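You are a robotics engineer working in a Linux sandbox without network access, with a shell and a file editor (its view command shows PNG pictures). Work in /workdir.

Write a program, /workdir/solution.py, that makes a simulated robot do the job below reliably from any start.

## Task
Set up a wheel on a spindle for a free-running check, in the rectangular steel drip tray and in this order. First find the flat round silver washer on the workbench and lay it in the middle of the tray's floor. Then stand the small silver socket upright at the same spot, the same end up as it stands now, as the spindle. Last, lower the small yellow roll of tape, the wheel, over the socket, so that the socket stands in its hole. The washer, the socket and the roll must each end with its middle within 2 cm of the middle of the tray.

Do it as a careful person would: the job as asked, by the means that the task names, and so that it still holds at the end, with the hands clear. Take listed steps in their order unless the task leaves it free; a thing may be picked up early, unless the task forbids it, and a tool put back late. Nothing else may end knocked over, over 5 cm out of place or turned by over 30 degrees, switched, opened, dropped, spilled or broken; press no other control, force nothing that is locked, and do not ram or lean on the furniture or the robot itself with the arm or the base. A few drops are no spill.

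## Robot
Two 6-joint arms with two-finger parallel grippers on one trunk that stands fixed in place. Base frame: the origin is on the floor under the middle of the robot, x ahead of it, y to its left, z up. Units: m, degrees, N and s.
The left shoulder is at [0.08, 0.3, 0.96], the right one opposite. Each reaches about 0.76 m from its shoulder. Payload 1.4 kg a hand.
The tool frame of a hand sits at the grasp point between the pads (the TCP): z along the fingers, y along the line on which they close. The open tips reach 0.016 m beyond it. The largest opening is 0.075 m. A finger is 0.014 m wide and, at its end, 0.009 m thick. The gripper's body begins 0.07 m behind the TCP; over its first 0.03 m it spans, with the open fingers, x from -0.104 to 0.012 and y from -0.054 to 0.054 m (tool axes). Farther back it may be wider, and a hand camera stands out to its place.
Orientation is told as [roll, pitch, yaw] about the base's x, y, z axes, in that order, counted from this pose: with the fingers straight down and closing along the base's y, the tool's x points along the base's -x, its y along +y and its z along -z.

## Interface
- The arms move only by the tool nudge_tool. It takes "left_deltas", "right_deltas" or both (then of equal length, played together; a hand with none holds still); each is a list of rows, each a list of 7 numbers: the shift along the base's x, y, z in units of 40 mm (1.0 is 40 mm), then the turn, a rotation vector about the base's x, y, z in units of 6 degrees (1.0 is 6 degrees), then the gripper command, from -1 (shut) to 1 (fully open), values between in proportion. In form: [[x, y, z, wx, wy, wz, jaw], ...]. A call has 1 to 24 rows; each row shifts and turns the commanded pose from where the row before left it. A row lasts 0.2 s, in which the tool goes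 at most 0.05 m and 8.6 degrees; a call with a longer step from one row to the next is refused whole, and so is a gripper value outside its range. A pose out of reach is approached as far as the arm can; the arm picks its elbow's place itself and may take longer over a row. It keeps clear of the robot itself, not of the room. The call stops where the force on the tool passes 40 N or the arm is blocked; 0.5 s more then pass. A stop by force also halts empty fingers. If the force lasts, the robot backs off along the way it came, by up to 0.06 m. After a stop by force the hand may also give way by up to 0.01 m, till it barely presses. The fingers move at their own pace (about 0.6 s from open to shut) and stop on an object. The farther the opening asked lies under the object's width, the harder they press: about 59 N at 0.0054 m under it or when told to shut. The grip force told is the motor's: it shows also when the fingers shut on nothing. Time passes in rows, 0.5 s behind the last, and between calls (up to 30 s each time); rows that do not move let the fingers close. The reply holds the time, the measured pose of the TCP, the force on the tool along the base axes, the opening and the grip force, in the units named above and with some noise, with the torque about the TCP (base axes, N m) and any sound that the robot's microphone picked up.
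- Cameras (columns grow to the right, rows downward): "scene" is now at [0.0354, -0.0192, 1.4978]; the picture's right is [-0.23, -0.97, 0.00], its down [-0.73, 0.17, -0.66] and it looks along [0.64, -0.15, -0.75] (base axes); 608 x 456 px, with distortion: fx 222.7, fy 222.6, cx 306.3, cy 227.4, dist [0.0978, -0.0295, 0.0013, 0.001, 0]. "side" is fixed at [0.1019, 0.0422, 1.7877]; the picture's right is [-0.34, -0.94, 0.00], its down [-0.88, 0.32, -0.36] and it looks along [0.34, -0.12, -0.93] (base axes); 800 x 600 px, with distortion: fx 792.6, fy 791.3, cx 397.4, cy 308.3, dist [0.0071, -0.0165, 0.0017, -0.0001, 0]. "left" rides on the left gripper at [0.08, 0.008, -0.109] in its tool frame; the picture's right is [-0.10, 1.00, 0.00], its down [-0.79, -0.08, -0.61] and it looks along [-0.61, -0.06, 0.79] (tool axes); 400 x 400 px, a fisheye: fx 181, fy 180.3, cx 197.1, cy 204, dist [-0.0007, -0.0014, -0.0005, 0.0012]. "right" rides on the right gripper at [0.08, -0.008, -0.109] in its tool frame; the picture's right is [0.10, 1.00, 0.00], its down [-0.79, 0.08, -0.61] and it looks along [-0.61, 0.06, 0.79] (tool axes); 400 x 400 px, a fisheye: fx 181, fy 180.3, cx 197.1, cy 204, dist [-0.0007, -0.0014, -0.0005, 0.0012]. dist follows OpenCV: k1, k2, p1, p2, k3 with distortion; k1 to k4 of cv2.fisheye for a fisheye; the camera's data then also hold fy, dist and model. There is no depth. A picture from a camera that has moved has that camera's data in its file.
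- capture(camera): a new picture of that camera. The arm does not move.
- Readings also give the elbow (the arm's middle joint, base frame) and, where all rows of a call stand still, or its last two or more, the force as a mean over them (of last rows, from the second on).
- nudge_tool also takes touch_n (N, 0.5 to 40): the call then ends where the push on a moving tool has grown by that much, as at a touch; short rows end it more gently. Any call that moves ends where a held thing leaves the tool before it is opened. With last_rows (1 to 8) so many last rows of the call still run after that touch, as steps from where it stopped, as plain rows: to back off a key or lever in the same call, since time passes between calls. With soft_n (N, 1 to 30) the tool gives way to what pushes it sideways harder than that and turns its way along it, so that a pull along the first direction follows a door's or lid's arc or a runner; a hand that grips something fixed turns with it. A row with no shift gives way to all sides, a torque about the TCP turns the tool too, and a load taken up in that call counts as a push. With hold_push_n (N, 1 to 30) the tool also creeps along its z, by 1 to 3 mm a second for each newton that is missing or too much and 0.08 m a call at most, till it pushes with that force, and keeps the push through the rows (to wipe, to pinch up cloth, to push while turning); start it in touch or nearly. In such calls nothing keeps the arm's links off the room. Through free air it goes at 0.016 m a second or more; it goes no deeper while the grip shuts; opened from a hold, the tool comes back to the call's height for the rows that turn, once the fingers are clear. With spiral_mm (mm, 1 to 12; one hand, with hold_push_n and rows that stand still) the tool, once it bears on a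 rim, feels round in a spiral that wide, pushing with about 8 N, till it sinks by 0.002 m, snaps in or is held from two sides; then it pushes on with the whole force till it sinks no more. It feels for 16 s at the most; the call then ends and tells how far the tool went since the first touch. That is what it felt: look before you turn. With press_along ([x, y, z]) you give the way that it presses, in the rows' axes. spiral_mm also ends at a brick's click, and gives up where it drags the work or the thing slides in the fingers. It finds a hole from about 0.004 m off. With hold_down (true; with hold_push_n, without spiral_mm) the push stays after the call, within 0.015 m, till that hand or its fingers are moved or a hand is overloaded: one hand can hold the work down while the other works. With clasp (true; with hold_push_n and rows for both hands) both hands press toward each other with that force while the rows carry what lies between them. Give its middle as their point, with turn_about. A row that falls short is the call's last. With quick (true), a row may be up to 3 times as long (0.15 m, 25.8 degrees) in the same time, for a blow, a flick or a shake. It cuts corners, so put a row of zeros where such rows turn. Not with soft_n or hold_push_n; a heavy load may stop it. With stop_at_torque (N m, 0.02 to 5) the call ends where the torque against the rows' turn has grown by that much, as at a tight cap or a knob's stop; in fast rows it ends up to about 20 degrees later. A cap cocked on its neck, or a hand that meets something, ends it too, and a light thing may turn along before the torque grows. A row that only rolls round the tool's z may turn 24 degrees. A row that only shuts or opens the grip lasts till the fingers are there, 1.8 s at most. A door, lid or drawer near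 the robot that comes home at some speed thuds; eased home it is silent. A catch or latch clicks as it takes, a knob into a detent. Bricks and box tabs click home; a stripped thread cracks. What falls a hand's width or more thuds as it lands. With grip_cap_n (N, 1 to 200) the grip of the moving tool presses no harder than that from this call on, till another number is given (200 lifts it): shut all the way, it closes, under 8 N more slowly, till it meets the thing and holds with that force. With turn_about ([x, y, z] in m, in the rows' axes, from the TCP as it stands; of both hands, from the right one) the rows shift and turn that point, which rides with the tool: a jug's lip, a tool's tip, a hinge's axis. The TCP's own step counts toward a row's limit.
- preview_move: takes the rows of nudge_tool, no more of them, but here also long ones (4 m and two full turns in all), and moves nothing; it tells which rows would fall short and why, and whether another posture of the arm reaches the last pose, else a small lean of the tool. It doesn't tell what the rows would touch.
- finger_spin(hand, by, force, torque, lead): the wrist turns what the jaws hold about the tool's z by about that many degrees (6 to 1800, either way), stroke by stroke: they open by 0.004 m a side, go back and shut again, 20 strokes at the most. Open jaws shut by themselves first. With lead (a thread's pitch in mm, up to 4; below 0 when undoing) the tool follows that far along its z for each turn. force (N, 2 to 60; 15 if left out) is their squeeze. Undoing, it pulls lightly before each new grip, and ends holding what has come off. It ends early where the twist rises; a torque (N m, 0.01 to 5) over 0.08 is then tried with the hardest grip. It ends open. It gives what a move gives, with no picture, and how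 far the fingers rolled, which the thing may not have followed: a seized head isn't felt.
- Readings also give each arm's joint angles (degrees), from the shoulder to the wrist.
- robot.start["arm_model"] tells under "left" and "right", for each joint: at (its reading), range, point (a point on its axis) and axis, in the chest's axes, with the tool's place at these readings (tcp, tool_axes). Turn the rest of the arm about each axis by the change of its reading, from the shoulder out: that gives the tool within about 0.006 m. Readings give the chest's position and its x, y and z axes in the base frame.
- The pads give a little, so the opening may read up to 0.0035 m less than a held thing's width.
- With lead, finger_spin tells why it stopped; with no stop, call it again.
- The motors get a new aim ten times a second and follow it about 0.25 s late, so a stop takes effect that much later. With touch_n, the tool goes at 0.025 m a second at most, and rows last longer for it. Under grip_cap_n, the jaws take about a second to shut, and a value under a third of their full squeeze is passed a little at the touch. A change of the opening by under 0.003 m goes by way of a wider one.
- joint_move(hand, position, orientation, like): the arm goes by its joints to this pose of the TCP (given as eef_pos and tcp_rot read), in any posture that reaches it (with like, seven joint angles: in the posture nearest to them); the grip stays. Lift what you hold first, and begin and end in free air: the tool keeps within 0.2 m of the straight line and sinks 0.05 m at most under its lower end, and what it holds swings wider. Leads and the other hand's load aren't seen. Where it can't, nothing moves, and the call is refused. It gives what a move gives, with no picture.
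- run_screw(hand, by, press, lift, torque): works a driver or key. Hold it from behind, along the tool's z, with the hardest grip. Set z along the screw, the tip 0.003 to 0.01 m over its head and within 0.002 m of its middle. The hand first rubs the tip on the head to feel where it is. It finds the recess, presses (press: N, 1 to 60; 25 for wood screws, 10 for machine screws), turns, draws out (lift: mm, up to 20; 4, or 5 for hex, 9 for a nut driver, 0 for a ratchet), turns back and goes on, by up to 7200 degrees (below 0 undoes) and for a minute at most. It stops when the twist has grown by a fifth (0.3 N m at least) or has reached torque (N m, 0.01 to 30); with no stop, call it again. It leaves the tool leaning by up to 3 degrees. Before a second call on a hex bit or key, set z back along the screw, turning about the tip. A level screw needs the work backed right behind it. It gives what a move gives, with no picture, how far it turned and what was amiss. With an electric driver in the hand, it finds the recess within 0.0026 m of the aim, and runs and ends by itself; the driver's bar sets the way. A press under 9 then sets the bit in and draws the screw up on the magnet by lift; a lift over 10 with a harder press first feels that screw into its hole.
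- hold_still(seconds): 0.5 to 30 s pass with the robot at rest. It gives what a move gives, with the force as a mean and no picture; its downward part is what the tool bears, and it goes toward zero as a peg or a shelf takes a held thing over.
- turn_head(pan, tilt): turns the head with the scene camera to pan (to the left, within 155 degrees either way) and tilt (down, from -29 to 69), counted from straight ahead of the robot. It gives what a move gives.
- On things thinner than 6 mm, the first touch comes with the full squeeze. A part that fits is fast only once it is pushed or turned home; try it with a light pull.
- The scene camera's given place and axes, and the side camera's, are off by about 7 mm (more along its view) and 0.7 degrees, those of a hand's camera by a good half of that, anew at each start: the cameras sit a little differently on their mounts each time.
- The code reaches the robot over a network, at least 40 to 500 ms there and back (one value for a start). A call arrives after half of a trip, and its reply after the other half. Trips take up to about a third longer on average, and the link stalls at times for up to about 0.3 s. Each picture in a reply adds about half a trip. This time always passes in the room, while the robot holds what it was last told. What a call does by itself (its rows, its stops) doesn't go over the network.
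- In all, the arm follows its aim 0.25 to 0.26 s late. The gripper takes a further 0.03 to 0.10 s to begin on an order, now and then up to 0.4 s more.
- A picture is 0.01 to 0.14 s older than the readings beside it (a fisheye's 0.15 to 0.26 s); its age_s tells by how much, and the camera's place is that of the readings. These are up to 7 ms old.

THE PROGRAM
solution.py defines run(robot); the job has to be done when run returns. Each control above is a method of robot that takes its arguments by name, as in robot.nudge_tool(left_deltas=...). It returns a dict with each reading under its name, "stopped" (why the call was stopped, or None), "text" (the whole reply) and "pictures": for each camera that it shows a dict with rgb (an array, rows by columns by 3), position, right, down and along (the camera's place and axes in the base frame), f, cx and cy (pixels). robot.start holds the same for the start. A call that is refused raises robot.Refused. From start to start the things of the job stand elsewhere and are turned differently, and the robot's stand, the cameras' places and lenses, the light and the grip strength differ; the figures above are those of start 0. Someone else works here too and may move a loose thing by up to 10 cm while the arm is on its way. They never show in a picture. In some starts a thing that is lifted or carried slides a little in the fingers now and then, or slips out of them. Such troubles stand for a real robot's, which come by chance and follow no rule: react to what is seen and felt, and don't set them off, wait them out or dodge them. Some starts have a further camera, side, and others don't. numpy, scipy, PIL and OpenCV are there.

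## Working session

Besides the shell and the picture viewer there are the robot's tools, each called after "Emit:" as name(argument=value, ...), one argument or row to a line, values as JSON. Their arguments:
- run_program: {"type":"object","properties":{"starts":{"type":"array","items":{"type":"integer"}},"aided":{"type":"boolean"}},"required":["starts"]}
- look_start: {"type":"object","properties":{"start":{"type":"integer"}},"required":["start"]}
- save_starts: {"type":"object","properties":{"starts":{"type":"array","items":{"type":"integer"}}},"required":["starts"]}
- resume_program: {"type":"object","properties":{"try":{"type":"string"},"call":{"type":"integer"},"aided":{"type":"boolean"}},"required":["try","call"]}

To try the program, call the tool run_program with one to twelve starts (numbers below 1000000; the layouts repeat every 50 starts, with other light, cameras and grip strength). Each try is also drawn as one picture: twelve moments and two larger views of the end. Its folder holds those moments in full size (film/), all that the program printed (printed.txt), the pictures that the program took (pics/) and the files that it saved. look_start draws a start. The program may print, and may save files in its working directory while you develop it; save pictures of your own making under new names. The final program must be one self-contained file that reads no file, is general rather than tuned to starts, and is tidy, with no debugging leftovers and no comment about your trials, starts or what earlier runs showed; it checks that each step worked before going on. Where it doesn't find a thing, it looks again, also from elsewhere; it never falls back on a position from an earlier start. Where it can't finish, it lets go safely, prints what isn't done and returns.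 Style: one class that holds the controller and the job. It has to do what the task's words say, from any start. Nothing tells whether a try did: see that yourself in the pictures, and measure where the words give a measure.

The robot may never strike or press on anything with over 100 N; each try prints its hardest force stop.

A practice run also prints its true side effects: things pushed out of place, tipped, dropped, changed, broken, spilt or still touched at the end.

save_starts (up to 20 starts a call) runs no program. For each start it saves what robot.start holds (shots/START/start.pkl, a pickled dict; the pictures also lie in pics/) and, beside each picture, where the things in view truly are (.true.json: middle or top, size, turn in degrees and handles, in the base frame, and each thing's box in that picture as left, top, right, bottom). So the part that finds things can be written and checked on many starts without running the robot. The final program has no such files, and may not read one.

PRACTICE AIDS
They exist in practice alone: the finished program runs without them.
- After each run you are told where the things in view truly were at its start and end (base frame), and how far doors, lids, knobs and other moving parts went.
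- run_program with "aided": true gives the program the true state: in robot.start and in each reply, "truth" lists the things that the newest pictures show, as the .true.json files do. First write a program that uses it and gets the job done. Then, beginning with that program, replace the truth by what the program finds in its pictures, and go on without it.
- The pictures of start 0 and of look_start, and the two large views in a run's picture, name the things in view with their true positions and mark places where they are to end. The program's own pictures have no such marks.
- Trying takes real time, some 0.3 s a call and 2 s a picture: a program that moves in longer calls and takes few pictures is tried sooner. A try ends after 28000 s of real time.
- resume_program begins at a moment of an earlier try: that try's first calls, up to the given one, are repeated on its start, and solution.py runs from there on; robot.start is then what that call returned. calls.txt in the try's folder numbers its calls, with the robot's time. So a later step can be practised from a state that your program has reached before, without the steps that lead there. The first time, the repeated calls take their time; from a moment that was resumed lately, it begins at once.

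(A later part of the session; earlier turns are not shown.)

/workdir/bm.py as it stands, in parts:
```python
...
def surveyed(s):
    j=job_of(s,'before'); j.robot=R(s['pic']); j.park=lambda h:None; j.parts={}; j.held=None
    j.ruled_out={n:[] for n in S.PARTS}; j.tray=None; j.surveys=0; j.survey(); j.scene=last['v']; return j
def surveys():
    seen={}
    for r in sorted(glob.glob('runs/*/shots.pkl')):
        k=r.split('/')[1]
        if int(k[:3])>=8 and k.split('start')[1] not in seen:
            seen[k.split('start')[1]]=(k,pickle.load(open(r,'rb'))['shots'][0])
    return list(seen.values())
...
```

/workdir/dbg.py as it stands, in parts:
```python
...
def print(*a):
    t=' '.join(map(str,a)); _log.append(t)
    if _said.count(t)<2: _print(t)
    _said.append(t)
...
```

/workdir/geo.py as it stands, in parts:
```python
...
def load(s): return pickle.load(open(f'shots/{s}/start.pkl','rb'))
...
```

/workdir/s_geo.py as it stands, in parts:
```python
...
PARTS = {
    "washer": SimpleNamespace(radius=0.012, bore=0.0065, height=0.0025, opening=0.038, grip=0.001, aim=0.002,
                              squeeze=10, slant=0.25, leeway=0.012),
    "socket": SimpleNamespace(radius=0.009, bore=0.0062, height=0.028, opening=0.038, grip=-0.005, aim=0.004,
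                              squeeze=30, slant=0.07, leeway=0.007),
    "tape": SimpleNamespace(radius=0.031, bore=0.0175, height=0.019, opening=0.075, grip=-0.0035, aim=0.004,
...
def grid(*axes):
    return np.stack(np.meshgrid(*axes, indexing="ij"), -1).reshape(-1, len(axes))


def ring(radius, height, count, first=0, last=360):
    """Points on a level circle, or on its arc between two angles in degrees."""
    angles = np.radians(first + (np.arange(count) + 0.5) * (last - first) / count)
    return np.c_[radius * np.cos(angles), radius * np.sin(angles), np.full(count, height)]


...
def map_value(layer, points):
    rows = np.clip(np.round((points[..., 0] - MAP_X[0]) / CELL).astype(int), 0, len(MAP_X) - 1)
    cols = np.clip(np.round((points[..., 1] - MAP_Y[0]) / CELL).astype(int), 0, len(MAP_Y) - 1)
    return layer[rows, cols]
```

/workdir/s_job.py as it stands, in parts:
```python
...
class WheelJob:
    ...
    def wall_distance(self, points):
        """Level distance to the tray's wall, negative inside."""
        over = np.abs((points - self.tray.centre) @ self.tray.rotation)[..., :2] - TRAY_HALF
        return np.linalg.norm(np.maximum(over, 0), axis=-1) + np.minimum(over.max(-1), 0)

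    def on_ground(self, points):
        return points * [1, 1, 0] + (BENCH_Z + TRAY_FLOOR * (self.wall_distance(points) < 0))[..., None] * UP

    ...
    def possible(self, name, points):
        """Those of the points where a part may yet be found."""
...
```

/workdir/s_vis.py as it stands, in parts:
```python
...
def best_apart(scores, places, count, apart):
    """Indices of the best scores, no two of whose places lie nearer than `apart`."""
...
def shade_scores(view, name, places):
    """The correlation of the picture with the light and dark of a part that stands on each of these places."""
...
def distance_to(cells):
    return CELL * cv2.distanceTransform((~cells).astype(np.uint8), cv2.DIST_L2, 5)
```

```bash
cd /workdir && cat s_job.py
```

```text
# ---------------------------------------------------------------- the controller and the job

class WheelJob:
    """Works in rounds, each of which picks or puts one part. A setback ends its round with a RuntimeError."""

    ROUNDS = 60
    RELAY_COST = 7.0

    def __init__(self, robot):
        self.robot = robot
        self.readings = robot.start
        self.arms = {hand: self.new_arm(hand) for hand in SHOULDERS}
        self.tray = self.bench = self.room = self.held = None
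        self.parts = {}
        self.ruled_out = {name: [] for name in PARTS}
        self.survey_due = True
        self.surveys = 0

    def new_arm(self, hand):
        """What is known of an arm: its camera's mount, the errors of its readings and the play left in its joints."""
        tcp, axes = self.reading(hand)
        view = make_view(self.robot.start["pictures"][hand])
        return SimpleNamespace(lens=(view["position"] - tcp) @ axes, lens_axes=view["axes"] @ axes, lens_support=0.0,
                               bias=np.zeros(3), twist=np.eye(3), corrected_at=None, slack=np.zeros(6),
                               opening=FULL_OPENING, parked=False)

    # ---- moving

    def reading(self, hand):
        turned = Rotation.from_euler("xyz", self.readings[f"{hand}_tcp_rot"], degrees=True)
        return np.array(self.readings[f"{hand}_eef_pos"]), turned.as_matrix() @ FINGERS_DOWN

    def pose(self, hand):
        tcp, axes = self.reading(hand)
        return tcp + self.arms[hand].bias, axes @ self.arms[hand].twist

    def width(self, hand):
        return self.readings[f"{hand}_grip_width"]

    def play(self, hand, rows, **options):
        """Run rows of shift and turn."""
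        arm = self.arms[hand]
        arm.parked = False
        jaw = 2 * arm.opening / FULL_OPENING - 1
        deltas = [[*(row[:3] / 0.04).tolist(), *(np.degrees(row[3:]) / 6).tolist(), jaw] for row in rows]
        for first in range(0, len(deltas), 24):
            self.readings = self.robot.nudge_tool(**{f"{hand}_deltas": deltas[first:first + 24]}, **options)
            if self.readings["stopped"]:
                arm.slack = np.zeros(6)
                raise RuntimeError(f"the {hand} arm {self.readings['stopped']}")

    def set_opening(self, hand, opening, squeeze=200):
        self.arms[hand].opening = opening
        self.play(hand, [np.zeros(6)], grip_cap_n=squeeze)

    def step(self, hand, target, axes):
        """One straight move. Its first row takes up the joints' friction, so that the others take effect in full."""
        arm = self.arms[hand]
        tcp, now = self.reading(hand)
        change = np.r_[target - arm.bias - tcp, rotvec_of(axes @ arm.twist.T @ now.T)]
        trials = np.vstack([np.zeros(6), change, 1e-4 * np.eye(6)])
        angles = arm_joints(hand, tcp + trials[:, :3], turn(trials[:, 3:]) @ now)[0]
        wanted, jacobian = angles[1] - angles[0], (angles[2:] - angles[0]).T / 1e-4
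        take_up = np.tanh(np.abs(wanted) / 0.003) * (np.sign(wanted) * JOINT_FRICTION - arm.slack)
        lead = np.linalg.lstsq(jacobian, take_up, rcond=1e-3)[0].clip(-0.025, 0.025)
        count = int(max(np.linalg.norm(change[:3]) / 0.03, np.linalg.norm(change[3:]) / 0.12)) + 1
        self.play(hand, [lead, *[change / count] * count, np.zeros(6)])
        made = arm_joints(hand, *self.reading(hand))[0] - angles[0]
        arm.slack = np.clip(arm.slack + take_up + wanted - made, -JOINT_FRICTION, JOINT_FRICTION)

    def move(self, hand, target, axes, within=0.002):
        """Move through free air, and correct until the pose is reached."""
        for _ in range(5):
            tcp, now = self.pose(hand)
            if np.linalg.norm((target - tcp) * [1, 1, 0.4]) < within and np.linalg.norm(rotvec_of(axes @ now.T)) < 6 * within:
                return
            self.step(hand, target, axes)
        if np.linalg.norm(target - self.pose(hand)[0]) > within + 0.01:
            raise RuntimeError(f"the {hand} hand did not get where it was sent")

    def sink(self, hand, target, axes, beyond):
        """Go down in short steps, to `beyond` under the target at most. Returns whether something holds the hand up."""
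        pressed = 0.0
        while True:
            height = self.pose(hand)[0][2] - target[2]
            if pressed > (0.007 if height < 0.004 else 0.014):
                self.play(hand, [np.r_[(pressed - 0.003) * UP, 0, 0, 0]])
                return True
            if height + beyond < 0.001:
                return False
            stride = min(np.clip(height / 2, 0.003, 0.009), max(height + beyond, 0.002))
            self.step(hand, target + (height - stride) * UP, axes)
            shortfall = stride - (height - (self.pose(hand)[0][2] - target[2]))
            pressed = pressed + shortfall if shortfall > stride / 2 else 0.0

    def lift(self, hand, height):
        tcp, axes = self.pose(hand)
        self.step(hand, tcp + height * UP, axes)

    def rise(self, hand):
        """Go straight up until the fingers, and what they hold, are well over the tray's rim."""
        height = BENCH_Z + HOVER + 0.02 - self.pose(hand)[0][2]
        if height > 0.012:
            self.lift(hand, height)

    def park(self, hand):
        """Swing an arm out to the side, clear of the work and of the head's view."""
        if not self.arms[hand].parked:
            self.rise(hand)
            heading = np.sign(SHOULDERS[hand][1]) * 0.95
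            self.step(hand, SHOULDERS[hand] + yaw_matrix(heading) @ [0.33, 0, 0.03], tool_axes(heading, 0.35))
            self.arms[hand].parked = True

    def travel(self, hand, target, axes):
        for other in SHOULDERS:
            if other != hand:
                self.park(other)
        self.rise(hand)
        self.move(hand, target, axes, 0.005)

    # ---- the lie of the land

    def wall_distance(self, points):
        """Level distance to the tray's wall, negative inside."""
        over = np.abs((points - self.tray.centre) @ self.tray.rotation)[..., :2] - TRAY_HALF
        return np.linalg.norm(np.maximum(over, 0), axis=-1) + np.minimum(over.max(-1), 0)

    def on_ground(self, points):
        return points * [1, 1, 0] + (BENCH_Z + TRAY_FLOOR * (self.wall_distance(points) < 0))[..., None] * UP

    def resting(self, name, points, up):
        """Where a part's middle is when it rests at these points."""
        height = np.full(np.shape(points)[:-1], half_height(name, up))
        if name == "socket" and "washer" in self.parts:
            height += PARTS["washer"].height * (level_distance(points, self.parts["washer"].middle) < PARTS["washer"].radius)
        return self.on_ground(points) + height[..., None] * UP

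    def possible(self, name, points):
        """Those of the points where a part may yet be found."""
        points = points[np.abs(self.wall_distance(points)) > 0.006]
        for other, part in self.parts.items():
            if other != name and self.wall_distance(part.middle) > 0:
                points = points[level_distance(points, part.middle) > PARTS[other].radius + 0.006]
        for point in self.ruled_out[name]:
            points = points[level_distance(points, point) > 0.02]
        return points

    def goal(self, name):
        """Where a part belongs: on the middle of the tray, or of what is stacked there."""
        below = [self.parts[other].middle for other in earlier_parts(name) if self.in_place(other)]
        return self.resting(name, np.mean(below or [self.tray.centre], 0), UP)

    def in_place(self, name):
        part = self.parts.get(name)
        if part is None or not part.sure or is_lying(part.up):
            return False
        goal = self.goal(name)
        return (level_distance(part.middle, goal) < PARTS[name].leeway and level_distance(part.middle, self.tray.centre) < 0.017
                and part.middle[2] < goal[2] + 0.008)

    # ---- looking with the head

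    def survey(self):
        """Find the tray, the bare bench and the missing parts with the scene camera, each time from another head pose."""
        for hand in SHOULDERS:
            self.park(hand)
        pan, tilt = HEAD_POSES[self.surveys % len(HEAD_POSES)]
        self.surveys += 1
        self.robot.turn_head(pan=pan, tilt=tilt)
        view = make_view(self.robot.capture(camera="scene")["pictures"]["scene"])
        fit = search_tray(view)
        if fit.support < 0.7:
            raise RuntimeError("the tray is not to be seen")
        rotation = yaw_matrix(bearing(fit.rotation[:, 0]))
        righted = rotation @ fit.rotation.T
        centre = view["position"] + righted @ (fit.centre - view["position"])
        lift = (BENCH_Z - centre[2]) * UP
        view = dict(view, position=view["position"] + lift, axes=view["axes"] @ righted.T)
        self.move_tray(centre + lift, rotation)
        self.bench = bare_bench(view, self.tray)
        for name in reversed(PARTS):
            if name not in self.parts and not (self.held and self.held.name == name):
                self.guess(name, self.likeliest_place(view, name))
        bodies = [tray_body(self.tray, 0.015)] + [part_body(name, p.middle, p.up, 0.015) for name, p in self.parts.items()]
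        self.room = distance_to(clutter(hide(view, bodies), self.bench))
        self.survey_due = False

    def move_tray(self, centre, rotation):
        """Take over the tray's new pose, for the parts in it too."""
        if self.tray:
            if rotation[:, 0] @ self.tray.rotation[:, 0] < 0:
                rotation = rotation * [-1, -1, 1]
            for part in self.parts.values():
                if self.wall_distance(part.middle) < 0:
                    part.middle = centre + rotation @ self.tray.rotation.T @ (part.middle - self.tray.centre)
        self.tray = SimpleNamespace(centre=centre, rotation=rotation)

    def guess(self, name, point):
        if point is not None:
            self.parts[name] = SimpleNamespace(middle=self.resting(name, point, UP), up=UP, sure=False)

    def rule_out(self, name):
        self.ruled_out[name].append(self.parts.pop(name).middle)

    def likeliest_place(self, view, name):
        """The place on the bare bench or in the tray that looks most like the part, or None."""
        places = grid(np.arange(0.28, 0.86, 0.003), np.arange(-0.65, 0.65, 0.003), [BENCH_Z])
        reach = PARTS[name].radius + 0.025
        places = places[(map_value(distance_to(self.bench), places) < reach) | (self.wall_distance(places) < 0.08)]
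        places = self.on_ground(self.possible(name, places))
        scores = shade_scores(view, name, places)
        best = best_apart(scores, places, 8, 0.03)
        bare = [map_value(self.bench, places[i] + ring(reach + 0.01, 0, 16)).mean() for i in best]
        merits = scores[best] + 0.3 * np.maximum(bare, 0.5 * (self.wall_distance(places[best]) < 0.08))
        return places[best[merits.argmax()]] if merits.max() > 0.8 else None

    def unsearched_place(self, name):
        """The place nearest to the tray's middle where no hand has looked for the part yet, or None."""
        places = self.tray.centre + grid(np.arange(-0.25, 0.26, 0.05), np.arange(-0.6, 0.61, 0.05), [0])
        reach = np.min([level_distance(places, shoulder) for shoulder in SHOULDERS.values()], 0)
        walls = self.wall_distance(places)
        places = places[(reach < 0.6) & ((walls < -0.07) | (walls > 0.04) & map_value(self.bench, places))]
        for point in self.ruled_out[name]:
            places = places[level_distance(places, point) > 0.11]
        return places[level_distance(places, self.tray.centre).argmin()] if len(places) else None

    # ---- looking with a hand

    def hand_view(self, hand, view):
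        """The picture as taken from the hand's corrected pose, without the hand itself."""
        arm, (tcp, axes) = self.arms[hand], self.pose(hand)
        view = dict(view, position=tcp + axes @ arm.lens, axes=arm.lens_axes @ axes.T)
        return hide(view, hand_bodies(tcp, axes, self.width(hand)))

    def look(self, hand, touching=False):
        """Take a picture with a hand. The fingers in it place the camera; the tray, and a touch of the ground, place the hand."""
        arm = self.arms[hand]
        picture = make_view(self.robot.capture(camera=hand)["pictures"][hand])
        if arm.lens_support < 0.75 and not self.held:
            fit = fit_fingers(dict(picture, position=arm.lens, axes=arm.lens_axes), self.width(hand))
            if fit.support > max(arm.lens_support, 0.45):
                arm.lens, arm.lens_support = arm.lens - fit.centre, fit.support
        tray_seen = self.correct_by_tray(hand, hide(self.hand_view(hand, picture), self.held_bodies()))
        if touching:
            self.correct_by_touch(hand)
        return dict(self.hand_view(hand, picture), tray_seen=tray_seen, doubt=0.0004 if touching else 0.001 if tray_seen else 0.004)

    def correct_by_tray(self, hand, view):
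        """Returns whether the view shows the tray. The readings' errors change most as the base and the wrist swing."""
        arm, (tcp, axes) = self.arms[hand], self.pose(hand)
        if view["position"][2] < BENCH_Z + TRAY_HEIGHT + 0.025:
            return False
        joints = arm_joints(hand, *self.reading(hand))[0][[0, 4, 5]]
        swung = np.inf if arm.corrected_at is None else np.abs(joints - arm.corrected_at).max()
        spread = np.minimum(np.array([0.005, 0.005, 0.004] + [0.012] * 3) * (1 + 1.5 * swung), [0.012, 0.012, 0.006] + [0.06] * 3)
        fit = track_tray(view, self.tray, tcp, spread)
        if fit.support < 0.65 or fit.shown < 0.3:
            return False
        righted = self.tray.rotation @ fit.rotation.T
        arm.bias = arm.bias + self.tray.centre + righted @ (tcp - fit.centre) - tcp
        arm.twist, arm.corrected_at = self.reading(hand)[1].T @ righted @ axes, joints
        return True

    def correct_by_touch(self, hand):
        tcp, axes = self.pose(hand)
        height = (FINGER_END @ axes[2]).min() + tcp[2] - self.on_ground(tcp)[2]
        if abs(height) > 0.012:
            self.survey_due = True
            raise RuntimeError(f"the {hand} hand met something on its way down")
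        self.arms[hand].bias = self.arms[hand].bias - height * UP

    def level(self, hand):
        """Learn how the hand truly lies from a look at the whole tray."""
        toward = self.tray.centre - SHOULDERS[hand]
        heading, reach = bearing(toward), min(np.hypot(*toward[:2]) - 0.03, 0.48)
        for swivel in (0, 0.4, -0.4):
            self.travel(hand, SHOULDERS[hand] + yaw_matrix(heading) @ [reach, 0, 0.01], tool_axes(heading + swivel, 0.42))
            if self.look(hand)["tray_seen"]:
                return
        self.survey_due = True
        raise RuntimeError("the tray is not where it was")

    def find(self, view, name, points):
        """The fit of a part that rests at one of these points, or None. The socket may stand or lie."""
        levels = np.arange(-0.004, 0.0041, 0.002) if len(points) < 500 else np.zeros(1)

        def attempt(ups, wobble):
            middles = self.resting(name, points, ups[0]) + levels[:, None, None] * UP
            return fit_part(view, name, middles.reshape(-1, 3), ups, wobble)

        fit = attempt([UP], [0.015, 0.015, 1e-4])
        if name == "socket" and fit.quality < 0.55:
            fit = max(fit, attempt(ring(1, 0, 12, 0, 180), [0.015, 0.015, 0.15]), key=lambda each: each.quality)
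        return fit if fit.quality > 0.36 else None

    def sight(self, view, name, within):
        """Measure a part within that distance of where it is expected, or else farther off. Returns whether it is seen."""
        part, view = self.parts[name], hide(view, self.held_bodies())
        fit = self.find(view, name, disc(part.middle, within))
        planes = []
        if fit and part.sure and within < 0.02:
            planes.append((unit((fit.centre - view["position"]) * [1, 1, 0]), part.middle, 0.003))
        fit = fit or self.find(view, name, self.possible(name, disc(part.middle, 0.13)))
        if fit:
            part.up = socket_top(view, fit) if is_lying(fit.rotation[:, 2]) else UP
            part.middle = on_ray(view, fit, planes + [(UP, self.resting(name, fit.centre, part.up), view["doubt"])])
            part.sure = True
        return fit is not None

    def held_pose(self):
        tcp, axes = self.pose(self.held.hand)
        return tcp + axes @ self.held.offset, axes @ self.held.up

    def held_bodies(self):
        return [part_body(self.held.name, *self.held_pose(), 0.003)] if self.held else []

    def grip_is_full(self):
        return abs(self.width(self.held.hand) + 0.0015 - 2 * PARTS[self.held.name].radius) < 0.004

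    def check_hold(self, view, landed=False):
        """Make sure that the part is still in the fingers, and see how it sits there."""
        name, (middle, up) = self.held.name, self.held_pose()
        if not self.grip_is_full():
            raise RuntimeError(f"the {name} is not in the fingers")
        axes = self.pose(self.held.hand)[1]
        slides = np.arange(-0.012, 0.0121, 0.001)
        fit = fit_part(view, name, middle + grid(slides, [0], slides) @ axes.T, [up], [0.03] * 3)
        if fit.quality > 0.42:
            ray = unit(fit.centre - view["position"])
            planes = [(ray, middle, 0.001 + np.linalg.norm(np.cross(fit.centre - middle, ray)))]
            planes += [(UP, self.resting(name, middle, up), view["doubt"] + 0.001)] * landed
            self.held.offset = self.held.offset + (on_ray(view, fit, planes) - middle) @ axes * [1, 0, 1]

    # ---- planning

    def pose_costs(self, hand, name, middles, swivels):
        """The cost of holding a part at each of these middles, for each lean and each swivel off the line from the shoulder."""
        axes = tool_axes(bearing(middles - SHOULDERS[hand])[:, None, None] + swivels + 0 * LEANS[:, None], LEANS[:, None])
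        tcp = grip_position(name, middles[:, None, None], axes)
        balls = hand_balls(PARTS[name].opening)
        points = tcp[..., None, :] + balls[:, :3] @ np.swapaxes(axes, -1, -2)
        heights = points[..., 2] - BENCH_Z
        gaps = np.hypot(self.wall_distance(points), np.maximum(heights - TRAY_HEIGHT, 0))
        gaps[..., -1] = np.minimum(gaps[..., -1], heights[..., -1] + 0.008)
        for other, part in self.parts.items():
            if other not in (name, "washer"):
                beside = np.maximum(level_distance(points, part.middle) - PARTS[other].radius, 0)
                gaps = np.minimum(gaps, np.hypot(beside, np.maximum(heights - PARTS[other].height, 0)))
        gap = (gaps - balls[:, 3]).min(-1)
        room = (np.hypot(map_value(self.room, points), np.maximum(heights - CLUTTER_HEIGHT, 0)) - balls[:, 3]).min(-1)
        angles, stretch = arm_joints(hand, tcp + HOVER * UP, axes @ self.arms[hand].twist.T)
        costs = ((np.maximum(0.025 - gap, 0) / 0.007) ** 2 + (np.clip(0.02 - room, 0, 0.03) / 0.017) ** 2
                 + (np.maximum(stretch - 0.47, 0) / 0.02) ** 2 + (swivels / 0.7) ** 2 + ((LEANS[:, None] - 0.38) / 0.35) ** 2)
        costs[(gap < 0.002) | (stretch > 0.507) | (np.abs(angles[..., 3:]) > [1.45, 1.2, 1.9]).any(-1)] = np.inf
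        return costs

    def grips(self, name):
        """The ways to take a part, each with its cost and with the part's `up` in the tool frame."""
        if self.held:
            yield SimpleNamespace(cost=0.0, hand=self.held.hand, axes=None, up=self.held.up)
            return
        part = self.parts[name]
        for hand, shoulder in SHOULDERS.items():
            outward = bearing(part.middle - shoulder)
            along_part = bearing(np.array([part.up, -part.up]) @ yaw_matrix(outward))
            for swivels in along_part[:, None] if is_lying(part.up) else [SWIVELS]:
                for lean, costs in zip(LEANS, self.pose_costs(hand, name, part.middle[None], swivels)[0]):
                    axes = tool_axes(outward + swivels[costs.argmin()], lean)
                    yield SimpleNamespace(cost=costs.min(), hand=hand, axes=axes, up=part.up @ axes)

    def free_places(self, name):
        """Places on the bare bench where a part may be set down for a while."""
        places = grid(np.arange(0.3, 0.7, 0.03), np.arange(-0.45, 0.45, 0.03), [BENCH_Z])
        places = places[map_value(distance_to(~self.bench), places) > PARTS[name].radius + 0.02]
        for other, part in self.parts.items():
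            if other != name:
                places = places[level_distance(places, part.middle) > 0.08]
        return self.resting(name, places, UP)

    def route(self, name, into_tray):
        """How to take a part and where to put it.

        It goes straight into the tray if that is easy, else to a place from which either hand can take it on.
        A lying socket is stood up by leaning the hand, after it has been laid in a direction that allows for that.
        """
        grips = [grip for grip in self.grips(name) if np.isfinite(grip.cost)]
        goal, best = self.goal(name)[None], SimpleNamespace(cost=np.inf)
        for stops in (goal, np.vstack([goal, self.free_places(name)])):
            costs = {hand: self.pose_costs(hand, name, stops, SWIVELS) for hand in SHOULDERS}
            by_lean = np.array([each.min(-1) for each in costs.values()])
            onward = np.minimum((by_lean + by_lean[:, :1]).min((0, 2)), 100) + self.RELAY_COST
            onward[0] = 0 if into_tray else np.inf
            for grip in grips:
                ups = tool_axes(0 * LEANS, LEANS) @ grip.up
                tilts = np.arccos(np.clip(ups[:, 2], -1, 1))
                standing = np.where(tilts < min(4 * PARTS[name].slant, 0.5), (tilts / PARTS[name].slant) ** 2, np.inf)
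                after = (standing + onward[:, None])[..., None] + 0 * SWIVELS
                for lean in np.flatnonzero(np.abs(ups[:, 2]) < 0.04):
                    after[1:, lean] = costs[grip.hand][1:, 0 if ups[lean, 0] > 0 else -1] + 6 * self.RELAY_COST
                total = grip.cost + costs[grip.hand] + after
                if total.min() < best.cost:
                    stop, lean, swivel = np.unravel_index(total.argmin(), total.shape)
                    heading = bearing(stops[stop] - SHOULDERS[grip.hand]) + SWIVELS[swivel]
                    best = SimpleNamespace(cost=total.min(), hand=grip.hand, pick_axes=grip.axes, into_tray=stop == 0,
                                           place=stops[stop], put_axes=tool_axes(heading, LEANS[lean]))
            if best.cost < self.RELAY_COST:
                break
        if np.isinf(best.cost):
            if not self.held:
                self.rule_out(name)
            raise RuntimeError(f"there is no way to move the {name} from where it seems to be")
        return best

    # ---- picking and putting

    def pick(self, name, route):
        hand, axes, part = route.hand, route.pick_axes, self.parts[name]
        planned, unsure = SimpleNamespace(**vars(part)), not part.sure

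        def over(height):
            return grip_position(name, part.middle + height * UP, axes)

        def as_planned():
            return level_distance(part.middle, planned.middle) < 0.015 and part.up @ planned.up > 0.98

        def follow(touching=False):
            if not self.sight(self.look(hand, touching), name, 0.012) or not as_planned():
                raise RuntimeError(f"the {name} is no longer where it was")

        self.set_opening(hand, PARTS[name].opening)
        self.travel(hand, over(HOVER), axes)
        if not self.sight(self.look(hand), name, 0.04):
            self.rule_out(name)
            raise RuntimeError(f"the {name} is not where it was expected")
        if not as_planned() or unsure and self.in_place(name):
            return
        clear = half_height(name, part.up) - PARTS[name].grip + 0.012
        to_ground = half_height(name, part.up) + PARTS[name].grip < 0.005
        self.move(hand, over(clear + 0.005), axes, 0.003)
        follow()
        for _ in range(4):
            self.move(hand, over(clear), axes)
            touching = self.sink(hand, over(0), axes, 0.012 * to_ground) and to_ground
            follow(touching)
            miss = (over(0) - self.pose(hand)[0]) @ frame(UP, axes[:, 1])
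            if touching == to_ground and (np.abs(miss) < [0.004, PARTS[name].aim, 0.005]).all():
                break
            self.lift(hand, clear)
        else:
            raise RuntimeError(f"the fingers did not come down around the {name}")
        tcp, now = self.pose(hand)
        self.held = SimpleNamespace(name=name, hand=hand, offset=(self.parts.pop(name).middle - tcp) @ now * [1, 0, 1], up=part.up @ now)
        self.set_opening(hand, 2 * PARTS[name].radius - 0.011, PARTS[name].squeeze)
        if not self.grip_is_full():
            raise RuntimeError(f"the fingers missed the {name}")
        self.rise(hand)
        self.check_hold(self.look(hand))

    def put(self, route):
        name, hand, axes, place = self.held.name, route.hand, route.put_axes, route.place
        below = earlier_parts(name) if route.into_tray else []

        def over(height):
            return self.resting(name, place, axes @ self.held.up) + height * UP - axes @ self.held.offset

        def miss():
            return self.held_pose()[0] - self.resting(name, place, axes @ self.held.up)

        self.travel(hand, over(HOVER), axes)
        view = self.look(hand)
        self.check_hold(view)
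        if route.into_tray:
            if not view["tray_seen"]:
                self.survey_due = True
                raise RuntimeError("the tray is not where it was")
            if below and self.sight(view, below[-1], 0.015) and not self.in_place(below[-1]):
                raise RuntimeError(f"the {below[-1]} has left its place")
            place = self.goal(name)
        clear = 0.016 + PARTS["socket"].height * ("socket" in below)
        for _ in range(3):
            self.move(hand, over(clear), axes)
            self.check_hold(self.look(hand))
            self.move(hand, over(clear), axes, 0.003)
            if not self.sink(hand, over(0), axes, 0.014) or miss()[2] > 0.01:
                raise RuntimeError(f"the {name} did not come down on its place")
            self.check_hold(self.look(hand), landed=True)
            if np.hypot(*miss()[:2]) < 0.004 or not route.into_tray:
                break
            clear = 0.01
            self.lift(hand, clear)
        else:
            raise RuntimeError(f"the {name} keeps coming down off its place")
        view = self.release()
        if "socket" in below and not self.sight(view, "socket", 0.008):
            self.parts["socket"].sure = False

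    def release(self):
        """Open the fingers, lift them and see where the part is. Returns that view."""
        name, hand = self.held.name, self.held.hand
        self.guess(name, self.held_pose()[0])
        self.held = None
        self.set_opening(hand, PARTS[name].opening)
        self.rise(hand)
        view = self.look(hand)
        if not self.sight(view, name, 0.015):
            del self.parts[name]
        return view

    # ---- the job

    def next_part(self):
        """The part to move now, and whether it is due in the tray. Later parts that are in the way go first."""
        due = next(name for name in PARTS if not self.in_place(name))
        in_the_way = [name for name in PARTS if due in earlier_parts(name) and name in self.parts
                      and level_distance(self.parts[name].middle, self.tray.centre) < PARTS[name].radius + 0.04]
        name = self.held.name if self.held else in_the_way[-1] if in_the_way else due
        return name, name == due and not in_the_way

    def work(self):
        """One round."""
        if self.held and not self.grip_is_full():
            self.release()
        if self.survey_due:
            return self.survey()
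        name, into_tray = self.next_part()
        if not self.held and name not in self.parts:
            self.survey()
            if name not in self.parts:
                self.guess(name, self.unsearched_place(name))
            if name not in self.parts:
                self.ruled_out[name].clear()
                raise RuntimeError(f"the {name} is not to be seen")
        route = self.route(name, into_tray)
        if self.held:
            self.put(route)
        elif self.arms[route.hand].corrected_at is None:
            self.level(route.hand)
        else:
            self.pick(name, route)

    def put_aside(self):
        if self.held and self.grip_is_full():
            self.put(self.route(self.held.name, False))

    def let_go(self):
        """Lower what is still held until it rests on something, and open the fingers."""
        if self.held:
            tcp, axes = self.pose(self.held.hand)
            self.sink(self.held.hand, self.on_ground(tcp) + 0.02 * UP, axes, 0.014)
            self.release()

    def attempt(self, action, *arguments):
        try:
            action(*arguments)
        except (RuntimeError, self.robot.Refused) as setback:
            print(f"Setback: {setback}.")

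    def run(self):
        for _ in range(self.ROUNDS):
            if all(map(self.in_place, PARTS)):
                break
            self.attempt(self.work)
        self.attempt(self.put_aside)
        self.attempt(self.let_go)
        for hand in SHOULDERS:
            self.attempt(self.park, hand)
        left = [name for name in PARTS if not self.in_place(name)]
        print(f"Not done. Not in place: {', '.join(left)}." if left else "The wheel is on its spindle.")


def run(robot):
    WheelJob(robot).run()
```

```bash
cd /workdir && cat dbg.py mk.sh bm.py sv.py ov.py; ls; ls tries 2>/dev/null | head -80
```

```text
# ================= development layer =================
import pickle as _pk, traceback as _tb, copy as _cp
np.set_printoptions(precision=1,suppress=True,linewidth=220,sign=' ',floatmode='fixed')
_TN={'washer':'washer','socket':'socket','tape':'insulating tape'}
class _Rob:
    def __init__(s,r): s.r=r; s.start=r.start; s.Refused=r.Refused; s.truth=None; s.shots=[]; s.job=None; s.n=0; s.last={}
    def __getattr__(s,k):
        f=getattr(s.r,k)
        def g(**a):
            s.n+=1; r=f(**a)
            if k=='capture':
                s.truth=r.get('truth')
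                for t in s.truth or []: s.last[t['name']]=t
                s.shots.append(dict(cam=a['camera'],pic=r['pictures'][a['camera']],st={k:v for k,v in s.job.readings.items() if k not in('pictures','truth','arm_model')},truth=s.truth,call=s.n,tag=s.job.tag,before=s.job.snap()))
            elif 'sound' in r.get('text',''): print('   SOUND',[l for l in r['text'].split('\n') if 'sound' in l])
            return r
        return g
class Dbg(WheelJob):
    ROUNDS=26
    tag=''
    def snap(s): return _cp.deepcopy(dict(arms=s.arms,tray=s.tray,parts=s.parts,held=s.held,ruled_out=s.ruled_out))
    def say(s,*a): _log.append(' '.join(map(str,(f"[{s.robot.n:3d}]",)+a)))
    def terr(s,name,mid):
        t=[t for t in s.robot.truth or [] if t['name']==_TN[name]]; tr=s.robot.last.get('drip tray')
        if not t or tr is None or mid is None: return ''
        t=t[0]; a=np.radians(tr['yaw']); b=bearing(s.tray.rotation[:,0]); d=(b-a+np.pi/2)%np.pi-np.pi/2
        p=yaw_matrix(d)@(np.array(t['centre'])-[*tr.get('top',tr.get('centre'))[:2],.85])+s.tray.centre
        return f"err {(mid-p)*1e3} tilt {t.get('tilt')}"
    def survey(s):
        s.tag='survey'; super().survey(); s.say('survey tray',s.tray.centre*1e3,np.degrees(bearing(s.tray.rotation[:,0])).round(1))
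        for n,p in s.parts.items():
            if not p.sure: s.say('   ',n,p.middle*1e3,s.terr(n,p.middle))
    def look(s,h,touching=False):
        b=s.arms[h].bias[2]; _last['track_tray']=None
        v=super().look(h,touching); a=s.arms[h]; s.robot.shots[-1]['after']=s.snap(); s.robot.shots[-1]['doubt']=v['doubt']; f=_last.get('track_tray')
        s.say(f'#{len(s.robot.shots)-1}',h[0],s.pose(h)[0]*1e3,'b',a.bias*1e3,'tw',np.degrees(rotvec_of(a.twist)),f'w {s.width(h)*1e3:.1f}',f'tray {f.support:.2f} {f.shown:.2f}' if f else '',f'TOUCH {(a.bias[2]-b)*1e3:.1f}' if touching else ''); return v
    def sight(s,v,n,within):
        _q.clear(); r=super().sight(v,n,within); p=s.parts[n]
        s.say(f'    {n} r{within} q',' '.join(f'{x:.2f}' for x in _q),'' if r else 'NONE',p.middle*1e3,f'LYING {np.degrees(bearing(p.up)):.0f}' if is_lying(p.up) else '',s.terr(n,p.middle)); return r
    def check_hold(s,v,landed=False):
        super().check_hold(v,landed); f=_last['fit_part']
        s.say(f'    held q {f.quality:.2f} off',s.held.offset[::2]*1e3,s.terr(s.held.name,s.held_pose()[0]))
    def route(s,n,t):
        r=super().route(n,t)
        hl=lambda A:'-' if A is None else f'{np.degrees(bearing(np.cross(A[:,1],UP))):.0f}/{np.degrees(np.arctan2(-A[2,0],-A[2,2])):.0f}'
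        s.say(f'route {n} {r.hand} cost {r.cost:.1f} head/lean {hl(r.pick_axes)} {hl(r.put_axes)}','tray' if r.into_tray else f'RELAY {r.place*1e3}'); return r
    def step(s,h,t,A):
        p=s.pose(h)[0]; super().step(h,t,A); q,Q=s.pose(h)
        _steps.append((s.robot.n,h,t-p,q-t,rotvec_of(Q@A.T),s.readings[h+'_contact_force'],s.tag))
    def sink(s,h,t,A,b):
        k=len(_steps); r=super().sink(h,t,A,b); s.say(f'  sink {r} at',(s.pose(h)[0]-t)*1e3,'short',np.array([x[3][2] for x in _steps[k:]])*1e3); return r
    def play(s,h,rows,**o):
        b=s.reading(h)
        try: super().play(h,rows,**o)
        finally: _plays.append((s.robot.n,h,np.array(rows),b,s.reading(h),s.readings[h+'_contact_force'],s.readings[h+'_torque'],s.readings['stopped'],s.tag))
    def set_opening(s,h,o,q=200):
        super().set_opening(h,o,q)
        if q<200: s.say(f'  shut: w {s.width(h)*1e3:.1f} F {s.readings[h+"_gripper_force"]}')
    def pick(s,n,*a): s.tag='pick '+n; super().pick(n,*a)
    def put(s,*a): s.tag='put '+s.held.name; super().put(*a)
    def level(s,h): s.tag='level'; super().level(h)
_log=[]; _print=print; _said=[]
def print(*a):
    t=' '.join(map(str,a)); _log.append(t)
    if _said.count(t)<2: _print(t)
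    _said.append(t)
_last={}; _steps=[]; _plays=[]; _q=[]
def _wrap(n):
    f=globals()[n]
    def g(*a,**k):
        _last[n]=f(*a,**k)
        if n=='fit_part': _q.append(_last[n].quality)
        return _last[n]
    globals()[n]=g
for _n in('track_tray','fit_part'): _wrap(_n)
def run(robot):
    r=_Rob(robot); j=Dbg(r); r.job=j
    try: j.run()
    except Exception: print(_tb.format_exc())
    finally: open('log.txt','w').write('\n'.join(_log)); _pk.dump(dict(shots=r.shots,steps=_steps,plays=_plays),open('shots.pkl','wb'))
cat s_geo.py s_vis.py s_job.py > sol.py; cat sol.py dbg.py $@ > solution.py; python3 -c "import solution"
import sys,glob,pickle; from ov import *
class R:
    def __init__(s,p): s.p=p
    def turn_head(s,**k): pass
    def capture(s,camera): return dict(pictures=dict(scene=s.p))
_c=S.clutter; last={}
def cl(v,b): last['v']=v; return _c(v,b)
S.clutter=cl
def surveyed(s):
    j=job_of(s,'before'); j.robot=R(s['pic']); j.park=lambda h:None; j.parts={}; j.held=None
    j.ruled_out={n:[] for n in S.PARTS}; j.tray=None; j.surveys=0; j.survey(); j.scene=last['v']; return j
def surveys():
    seen={}
    for r in sorted(glob.glob('runs/*/shots.pkl')):
        k=r.split('/')[1]
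        if int(k[:3])>=8 and k.split('start')[1] not in seen:
            seen[k.split('start')[1]]=(k,pickle.load(open(r,'rb'))['shots'][0])
    return list(seen.values())
def picture(j,k):
    top=S.sample(j.scene['rgb'],S.map_pixels(j.scene)).astype(float)
    top[j.bench]*=[.7,1,.7]; top[j.room==0]*=[1,.6,.6]
    im=cv2.resize(top.astype(np.uint8)[::-1,::-1],None,fx=1.9,fy=1.9)
    for n,p in j.parts.items():
        p=p.middle; cv2.circle(im,(int((S.MAP_Y[-1]-p[1])/S.CELL*1.9+1),int((S.MAP_X[-1]-p[0])/S.CELL*1.9+1)),14,(0,0,255),1)
    cv2.putText(im,k,(3,14),0,0.5,(255,255,0),1); return im
if __name__=='__main__':
  ims=[picture(surveyed(s),k) for k,s in surveys()[int(sys.argv[1]):int(sys.argv[2])]]
  while len(ims)%3: ims.append(ims[0]*0)
  cv2.imwrite('v/a.png',np.vstack([np.hstack(ims[i:i+3]) for i in range(0,len(ims),3)])[...,::-1])
# sv.py run half ids... : crops around the fingertips (or id:cx:cy)
import pickle,sys,cv2,numpy as np,glob
def shots(r): return pickle.load(open(glob.glob(f'runs/{r}*/shots.pkl')[0],'rb'))
if __name__=='__main__':
    sh=shots(sys.argv[1])['shots']; h=int(sys.argv[2]); ims=[]; S=320
    for a in sys.argv[3:]:
        i,cx,cy=(list(map(int,a.split(':')))+[198,200 if h>150 else 175])[:3]; s=sh[i]
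        im=cv2.resize(cv2.getRectSubPix(s['pic']['rgb'],(2*h,2*h),(cx-.5,cy-.5)),(S,S),interpolation=cv2.INTER_CUBIC)
        cv2.putText(im,f"{i} {s['tag']}",(3,14),0,0.5,(255,0,0),1); ims.append(im)
    n=min(5,len(ims))
    while len(ims)%n: ims.append(ims[0]*0)
    cv2.imwrite('v/a.png',np.vstack([np.hstack(ims[i:i+n]) for i in range(0,len(ims),n)])[...,::-1])
# ov.py scale run ids... : full pictures with the believed tray / parts drawn in
import sys,cv2,copy,numpy as np
from types import SimpleNamespace as NS
from sv import shots
import sol as S
def job_of(s,key='after'):
    j=S.WheelJob.__new__(S.WheelJob); st=copy.deepcopy(s.get(key) or s['before'])
    if 'spots' in st:
        st['parts']={n:NS(middle=p+S.PARTS[n].height/2*S.UP,up=S.UP,sure=True) for n,p in st.pop('spots').items() if p is not None}
        st['ruled_out']={n:[] for n in S.PARTS}
    j.__dict__.update(st); j.readings=s['st']
    if j.held and not hasattr(j.held,'up'):
        j.held.up=S.UP@j.pose(j.held.hand)[1]; j.held.offset=j.held.offset+j.held.up*S.PARTS[j.held.name].height/2; j.parts.pop(j.held.name)
    return j
def dots(im,uv,k,col):
    for p in uv: cv2.circle(im,tuple(np.round(((p+.5)*k-.5)*8).astype(int).clip(-1e5,1e5).astype(int).tolist()),8,col,-1,cv2.LINE_AA,3)
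def part_px(v,n,m,up):
    F=S.frame(up,v['position']-m); return S.project(v,S.part_outline(n,(v['position']-m)@F)['points']@F.T+m)
def drawn(s,k,key='after'):
    j=job_of(s,key); v=S.make_view(s['pic'])
    im=cv2.resize(s['pic']['rgb'],None,fx=k,fy=k,interpolation=cv2.INTER_CUBIC)
    if s['cam'] in j.arms:
        v=j.hand_view(s['cam'],v); t=j.tray
        o=S.tray_outline((v['position']-t.centre)@t.rotation); P=o['points']@t.rotation.T+t.centre
        dots(im,S.project(v,P[o['weight']==1]),k,(255,0,0))
        for n,p in j.parts.items(): dots(im,part_px(v,n,p.middle,p.up)[::3],k,(0,255,0))
        if j.held: dots(im,part_px(v,j.held.name,*j.held_pose())[::3],k,(0,200,255))
    return im
if __name__=='__main__':
    k=float(sys.argv[1]); ims=[]
    for a in sys.argv[2:]:
        if '_' in a: r=a; sh=shots(r)['shots']; continue
        im=drawn(sh[int(a)],k); cv2.putText(im,f"{r} {a} {sh[int(a)]['tag']}",(3,14),0,0.5,(255,255,0),1); ims.append(im)
    n=min(len(ims),int(1650/ims[0].shape[1]))
    while len(ims)%n: ims.append(ims[0]*0)
    cv2.imwrite('v/a.png',np.vstack([np.hstack(ims[i:i+n]) for i in range(0,len(ims),n)])[...,::-1])
bm.py
dbg.py
fr.py
fr2.py
geo.py
kin.py
lib.py
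mk.sh
mont.py
old
ov.py
p1.py
p2.py
p3.py
p4.py
pics
rg.py
runs
s_geo.py
s_job.py
s_vis.py
shots
sm.py
sol.py
solution.py
start0
summ.py
sv.py
tf.py
v
x_wash.py
zz.py
```

```bash
cd /workdir && cat > t5.py <<'E'
from bm import *
ss=dict((k.split('start')[1],s) for k,s in surveys())
print(ss.keys())
for key in ss:
    s=ss[key]; j=surveyed(s); v=j.scene
    j2=surveyed(s)
    out=[]
    for name in S.PARTS:
        j.parts={n:p for n,p in j2.parts.items() if n!=name}
        places = S.grid(np.arange(0.28, 0.86, 0.003), np.arange(-0.65, 0.65, 0.003), [S.BENCH_Z])
        reach = S.PARTS[name].radius + 0.025
        places = places[(S.map_value(S.distance_to(j.bench), places) < reach) | (j.wall_distance(places) < 0.08)]
        places = j.on_ground(j.possible(name, places))
        scores = S.shade_scores(v, name, places)
        best = S.best_apart(scores, places, 3, 0.03)
        bare = [S.map_value(j.bench, places[i] + S.ring(reach + 0.01, 0, 16)).mean() for i in best]
        out.append(name[0]+' '+' '.join(f"({places[i,0]:.2f},{places[i,1]:.2f}) {scores[i]:.2f}/{b:.1f}" for i,b in zip(best,bare)))
    print(key,' | '.join(out))
s=ss['5']; im=s['pic']['rgb']; cv2.imwrite('v/a.png',cv2.resize(im,None,fx=2,fy=2,interpolation=cv2.INTER_CUBIC)[...,::-1])
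E
python3 t5.py
```

```text
dict_keys(['0', '10', '15', '19', '1', '2', '3', '4', '5', '6', '7', '8', '57'])
0 w (0.50,-0.32) 0.84/0.9 (0.33,-0.22) 0.57/0.0 (0.66,-0.55) 0.57/0.8 | s (0.58,0.17) 0.98/1.0 (0.42,0.16) 0.81/0.7 (0.79,0.12) 0.78/0.2 | t (0.46,0.19) 0.93/1.0 (0.70,-0.64) 0.57/0.2 (0.67,-0.65) 0.47/0.5
10 w (0.54,-0.34) 0.94/1.0 (0.34,0.54) 0.61/0.2 (0.61,-0.10) 0.57/0.0 | s (0.46,0.26) 0.98/0.9 (0.49,0.23) 0.78/0.5 (0.72,-0.44) 0.76/0.3 | t (0.54,0.24) 0.94/0.9 (0.71,-0.55) 0.56/0.2 (0.68,-0.58) 0.54/0.4
15 w (0.45,-0.39) 0.65/1.0 (0.29,0.45) 0.63/0.2 (0.29,0.58) 0.60/0.2 | s (0.50,0.28) 0.98/1.0 (0.47,0.10) 0.84/0.7 (0.67,0.11) 0.83/0.5 | t (0.51,0.12) 0.95/0.9 (0.66,-0.54) 0.56/0.2 (0.63,-0.57) 0.53/0.6
19 w (0.47,-0.30) 0.96/1.0 (0.62,-0.49) 0.58/0.5 (0.29,0.60) 0.57/0.2 | s (0.54,0.24) 0.98/0.9 (0.67,0.12) 0.87/0.5 (0.35,0.21) 0.80/0.3 | t (0.37,0.24) 0.96/0.8 (0.64,-0.54) 0.52/0.3 (0.63,-0.57) 0.46/0.4
1 w (0.40,-0.43) 0.94/0.8 (0.67,-0.55) 0.57/0.8 (0.67,-0.60) 0.57/0.7 | s (0.49,0.18) 0.98/1.0 (0.79,0.12) 0.81/0.2 (0.51,0.10) 0.79/0.6 | t (0.56,0.10) 0.95/0.9 (0.71,-0.64) 0.57/0.2 (0.68,-0.65) 0.45/0.4
2 w (0.62,-0.29) 0.94/0.6 (0.76,-0.09) 0.56/0.1 (0.34,-0.42) 0.56/0.2 | s (0.59,0.25) 0.98/1.0 (0.72,0.12) 0.80/0.5 (0.43,0.24) 0.79/0.7 | t (0.48,0.26) 0.94/1.0 (0.72,-0.54) 0.53/0.2 (0.69,-0.57) 0.52/0.4
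3 w (0.60,-0.34) 0.85/1.0 (0.68,-0.62) 0.56/0.8 (0.63,0.04) 0.56/0.0 | s (0.52,0.17) 0.96/1.0 (0.85,0.21) 0.80/0.2 (0.72,0.50) 0.76/0.5 | t (0.46,0.25) 0.95/0.6 (0.77,-0.55) 0.55/0.3 (0.74,-0.58) 0.53/0.5
4 w (0.53,-0.31) 0.92/0.6 (0.34,0.54) 0.67/0.2 (0.34,0.47) 0.59/0.2 | s (0.61,0.29) 0.98/0.9 (0.72,0.12) 0.83/0.5 (0.42,0.25) 0.81/0.7 | t (0.47,0.27) 0.95/1.0 (0.69,-0.55) 0.56/0.5 (0.72,-0.54) 0.47/0.2
5 w (0.39,-0.39) 0.59/0.4 (0.81,-0.03) 0.57/0.6 (0.56,-0.32) 0.57/0.0 | s (0.53,0.12) 0.98/1.0 (0.72,0.07) 0.83/0.5 (0.69,-0.04) 0.83/0.8 | t (0.43,0.21) 0.96/0.8 (0.71,-0.58) 0.56/0.3 (0.68,-0.62) 0.53/0.6
6 w (0.59,-0.32) 0.96/0.7 (0.82,-0.15) 0.72/0.1 (0.72,-0.50) 0.59/0.8 | s (0.63,0.23) 0.97/0.9 (0.77,0.07) 0.80/0.5 (0.46,0.16) 0.79/0.3 | t (0.49,0.19) 0.96/0.9 (0.76,-0.59) 0.55/0.2 (0.73,-0.62) 0.53/0.5
7 w (0.39,-0.22) 0.76/0.6 (0.34,0.57) 0.63/0.2 (0.34,0.51) 0.56/0.2 | s (0.62,0.34) 0.92/0.8 (0.72,0.16) 0.87/0.2 (0.72,-0.47) 0.76/0.2 | t (0.51,0.24) 0.95/0.8 (0.69,-0.51) 0.53/0.5 (0.68,-0.54) 0.46/0.6
8 w (0.56,-0.19) 0.95/1.0 (0.55,0.19) 0.57/0.0 (0.60,-0.42) 0.56/1.0 | s (0.75,0.31) 0.99/0.8 (0.81,0.58) 0.78/0.4 (0.45,-0.11) 0.78/0.0 | t (0.55,0.29) 0.95/0.6 (0.83,-0.48) 0.55/0.3 (0.81,-0.51) 0.54/0.6
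57 w (0.38,-0.21) 0.76/0.6 (0.75,-0.04) 0.67/0.2 (0.33,0.57) 0.60/0.2 | s (0.61,0.35) 0.92/0.8 (0.71,0.16) 0.87/0.2 (0.46,0.24) 0.77/0.5 | t (0.50,0.25) 0.94/0.8 (0.70,-0.50) 0.55/0.2 (0.67,-0.53) 0.52/0.4
```

View /workdir/v/a.png

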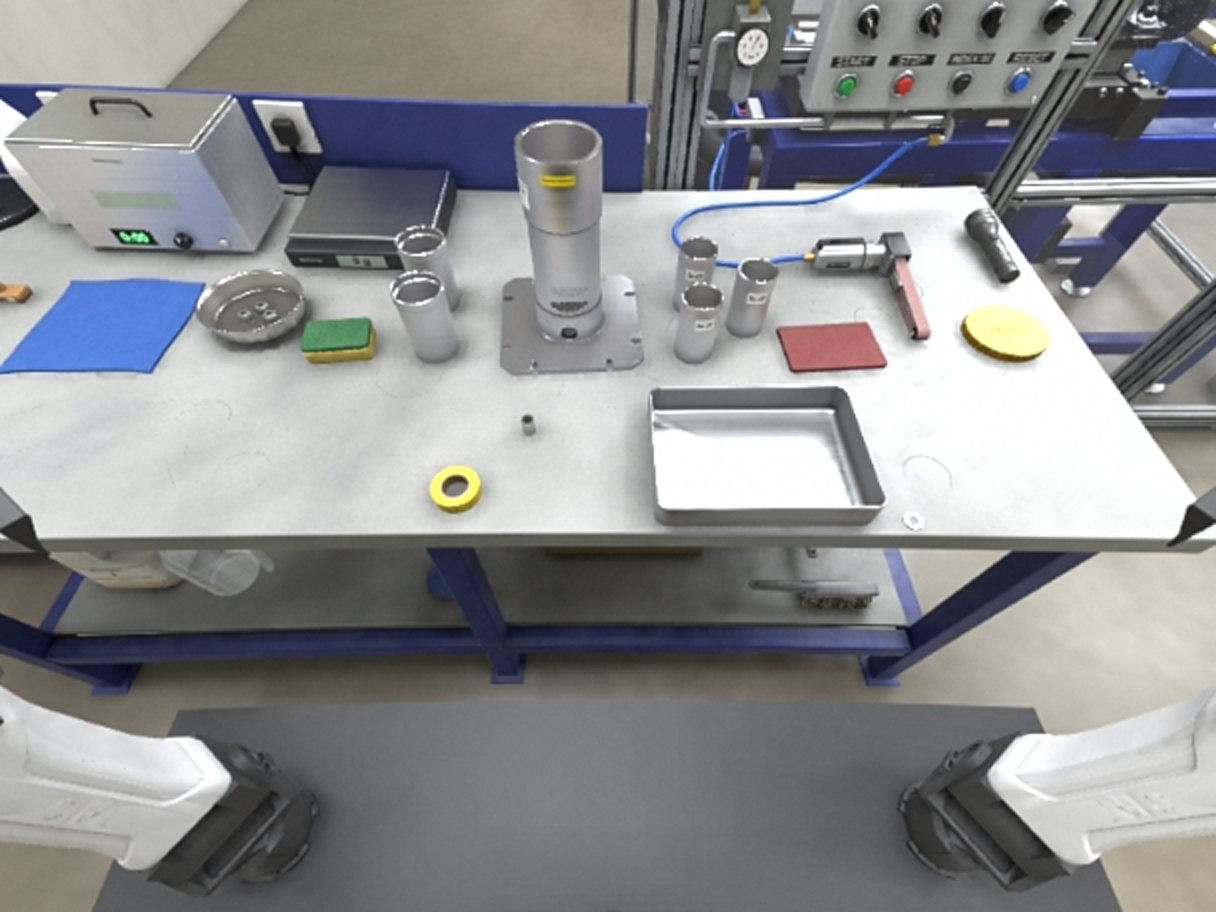

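```bash
cd /workdir && ls shots/0 shots/0/pics; python3 - <<'E'
import pickle,json
s=pickle.load(open('shots/0/start.pkl','rb')); print(s.keys()); print(s['pictures']['scene'].keys())
t=json.load(open([f for f in __import__('glob').glob('shots/0/pics/*scene*true.json')][0]))
print(json.dumps(t)[:1500])
E
```

```text
shots/0:
pics
start.pkl

shots/0/pics:
000_left.json
000_left.png
000_left.true.json
000_right.json
000_right.png
000_right.true.json
000_scene.json
000_scene.png
000_scene.true.json
000_side.json
000_side.png
000_side.true.json
dict_keys(['stopped', 'text', 'time', 'left_eef_pos', 'left_tcp_rot', 'left_contact_force', 'left_torque', 'left_grip_width', 'left_gripper_force', 'left_joint angles', 'left_elbow', 'right_eef_pos', 'right_tcp_rot', 'right_contact_force', 'right_torque', 'right_grip_width', 'right_gripper_force', 'right_joint angles', 'right_elbow', 'chest position', 'chest axes', 'head pan, tilt', 'pictures', 'arm_model'])
dict_keys(['position', 'right', 'down', 'along', 'f', 'cx', 'cy', 'fy', 'dist', 'model', 'age_s', 'rgb'])
{"time_s": 0.0, "things": [{"name": "washer", "centre": [0.5, -0.319, 0.851], "size": [0.024, 0.024, 0.003], "yaw": 8.0, "tilt": 0, "foot_top_z": [0.85, 0.853], "box": [353, 234, 360, 240]}, {"name": "drip tray", "top": [0.472, -0.105, 0.854], "size": [0.274, 0.194], "yaw": 83.0}, {"name": "socket", "centre": [0.573, 0.161, 0.864], "size": [0.019, 0.018, 0.028], "yaw": 10.0, "tilt": 0, "foot_top_z": [0.85, 0.878], "box": [216, 238, 224, 247]}, {"name": "insulating tape", "centre": [0.457, 0.182, 0.859], "size": [0.062, 0.062, 0.019], "yaw": -55.0, "tilt": 0, "foot_top_z": [0.85, 0.869], "box": [200, 264, 223, 285]}, {"name": "drip tray", "centre": [0.472, -0.105, 0.875], "size": [0.28, 0.2, 0.05], "yaw": 83.0, "tilt": 0, "foot_top_z":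 [0.85, 0.9], "box": [257, 220, 350, 284]}, {"name": "sponge", "centre": [0.69, 0.37, 0.866], "corners": [[0.726, 0.33, 0.853], [0.713, 0.419, 0.853], [0.654, 0.41, 0.867], [0.667, 0.321, 0.879]], "top_z": 0.882, "box": [149, 216, 174, 240]}, {"name": "filter bowl", "centre": [0.69, 0.225, 0.91], "size": [0.074, 0.072, 0.12], "yaw": -90.0, "tilt": 0, "foot_top_z": [0.85, 0.97], "box": [178, 193, 213, 231]}, {"name": "metal sleeve", "centre": [0.69, -0.185, 0.905], "size": [0.06, 0.058, 0.11], "yaw": -78.0, "tilt": 0, "foot_top_z": [0.85, 0.96], "box": [302, 181, 317, 213]}, {"name": "scouring pad", "centre": [0.695, -0.405, 0.855], "corners": [[0.748, -0.475, 0.856], [0.738, -0.329, 0.856], [0.642, -0.335, 0.854], [0.652, -0.481, 0.855]], "top_z"
```

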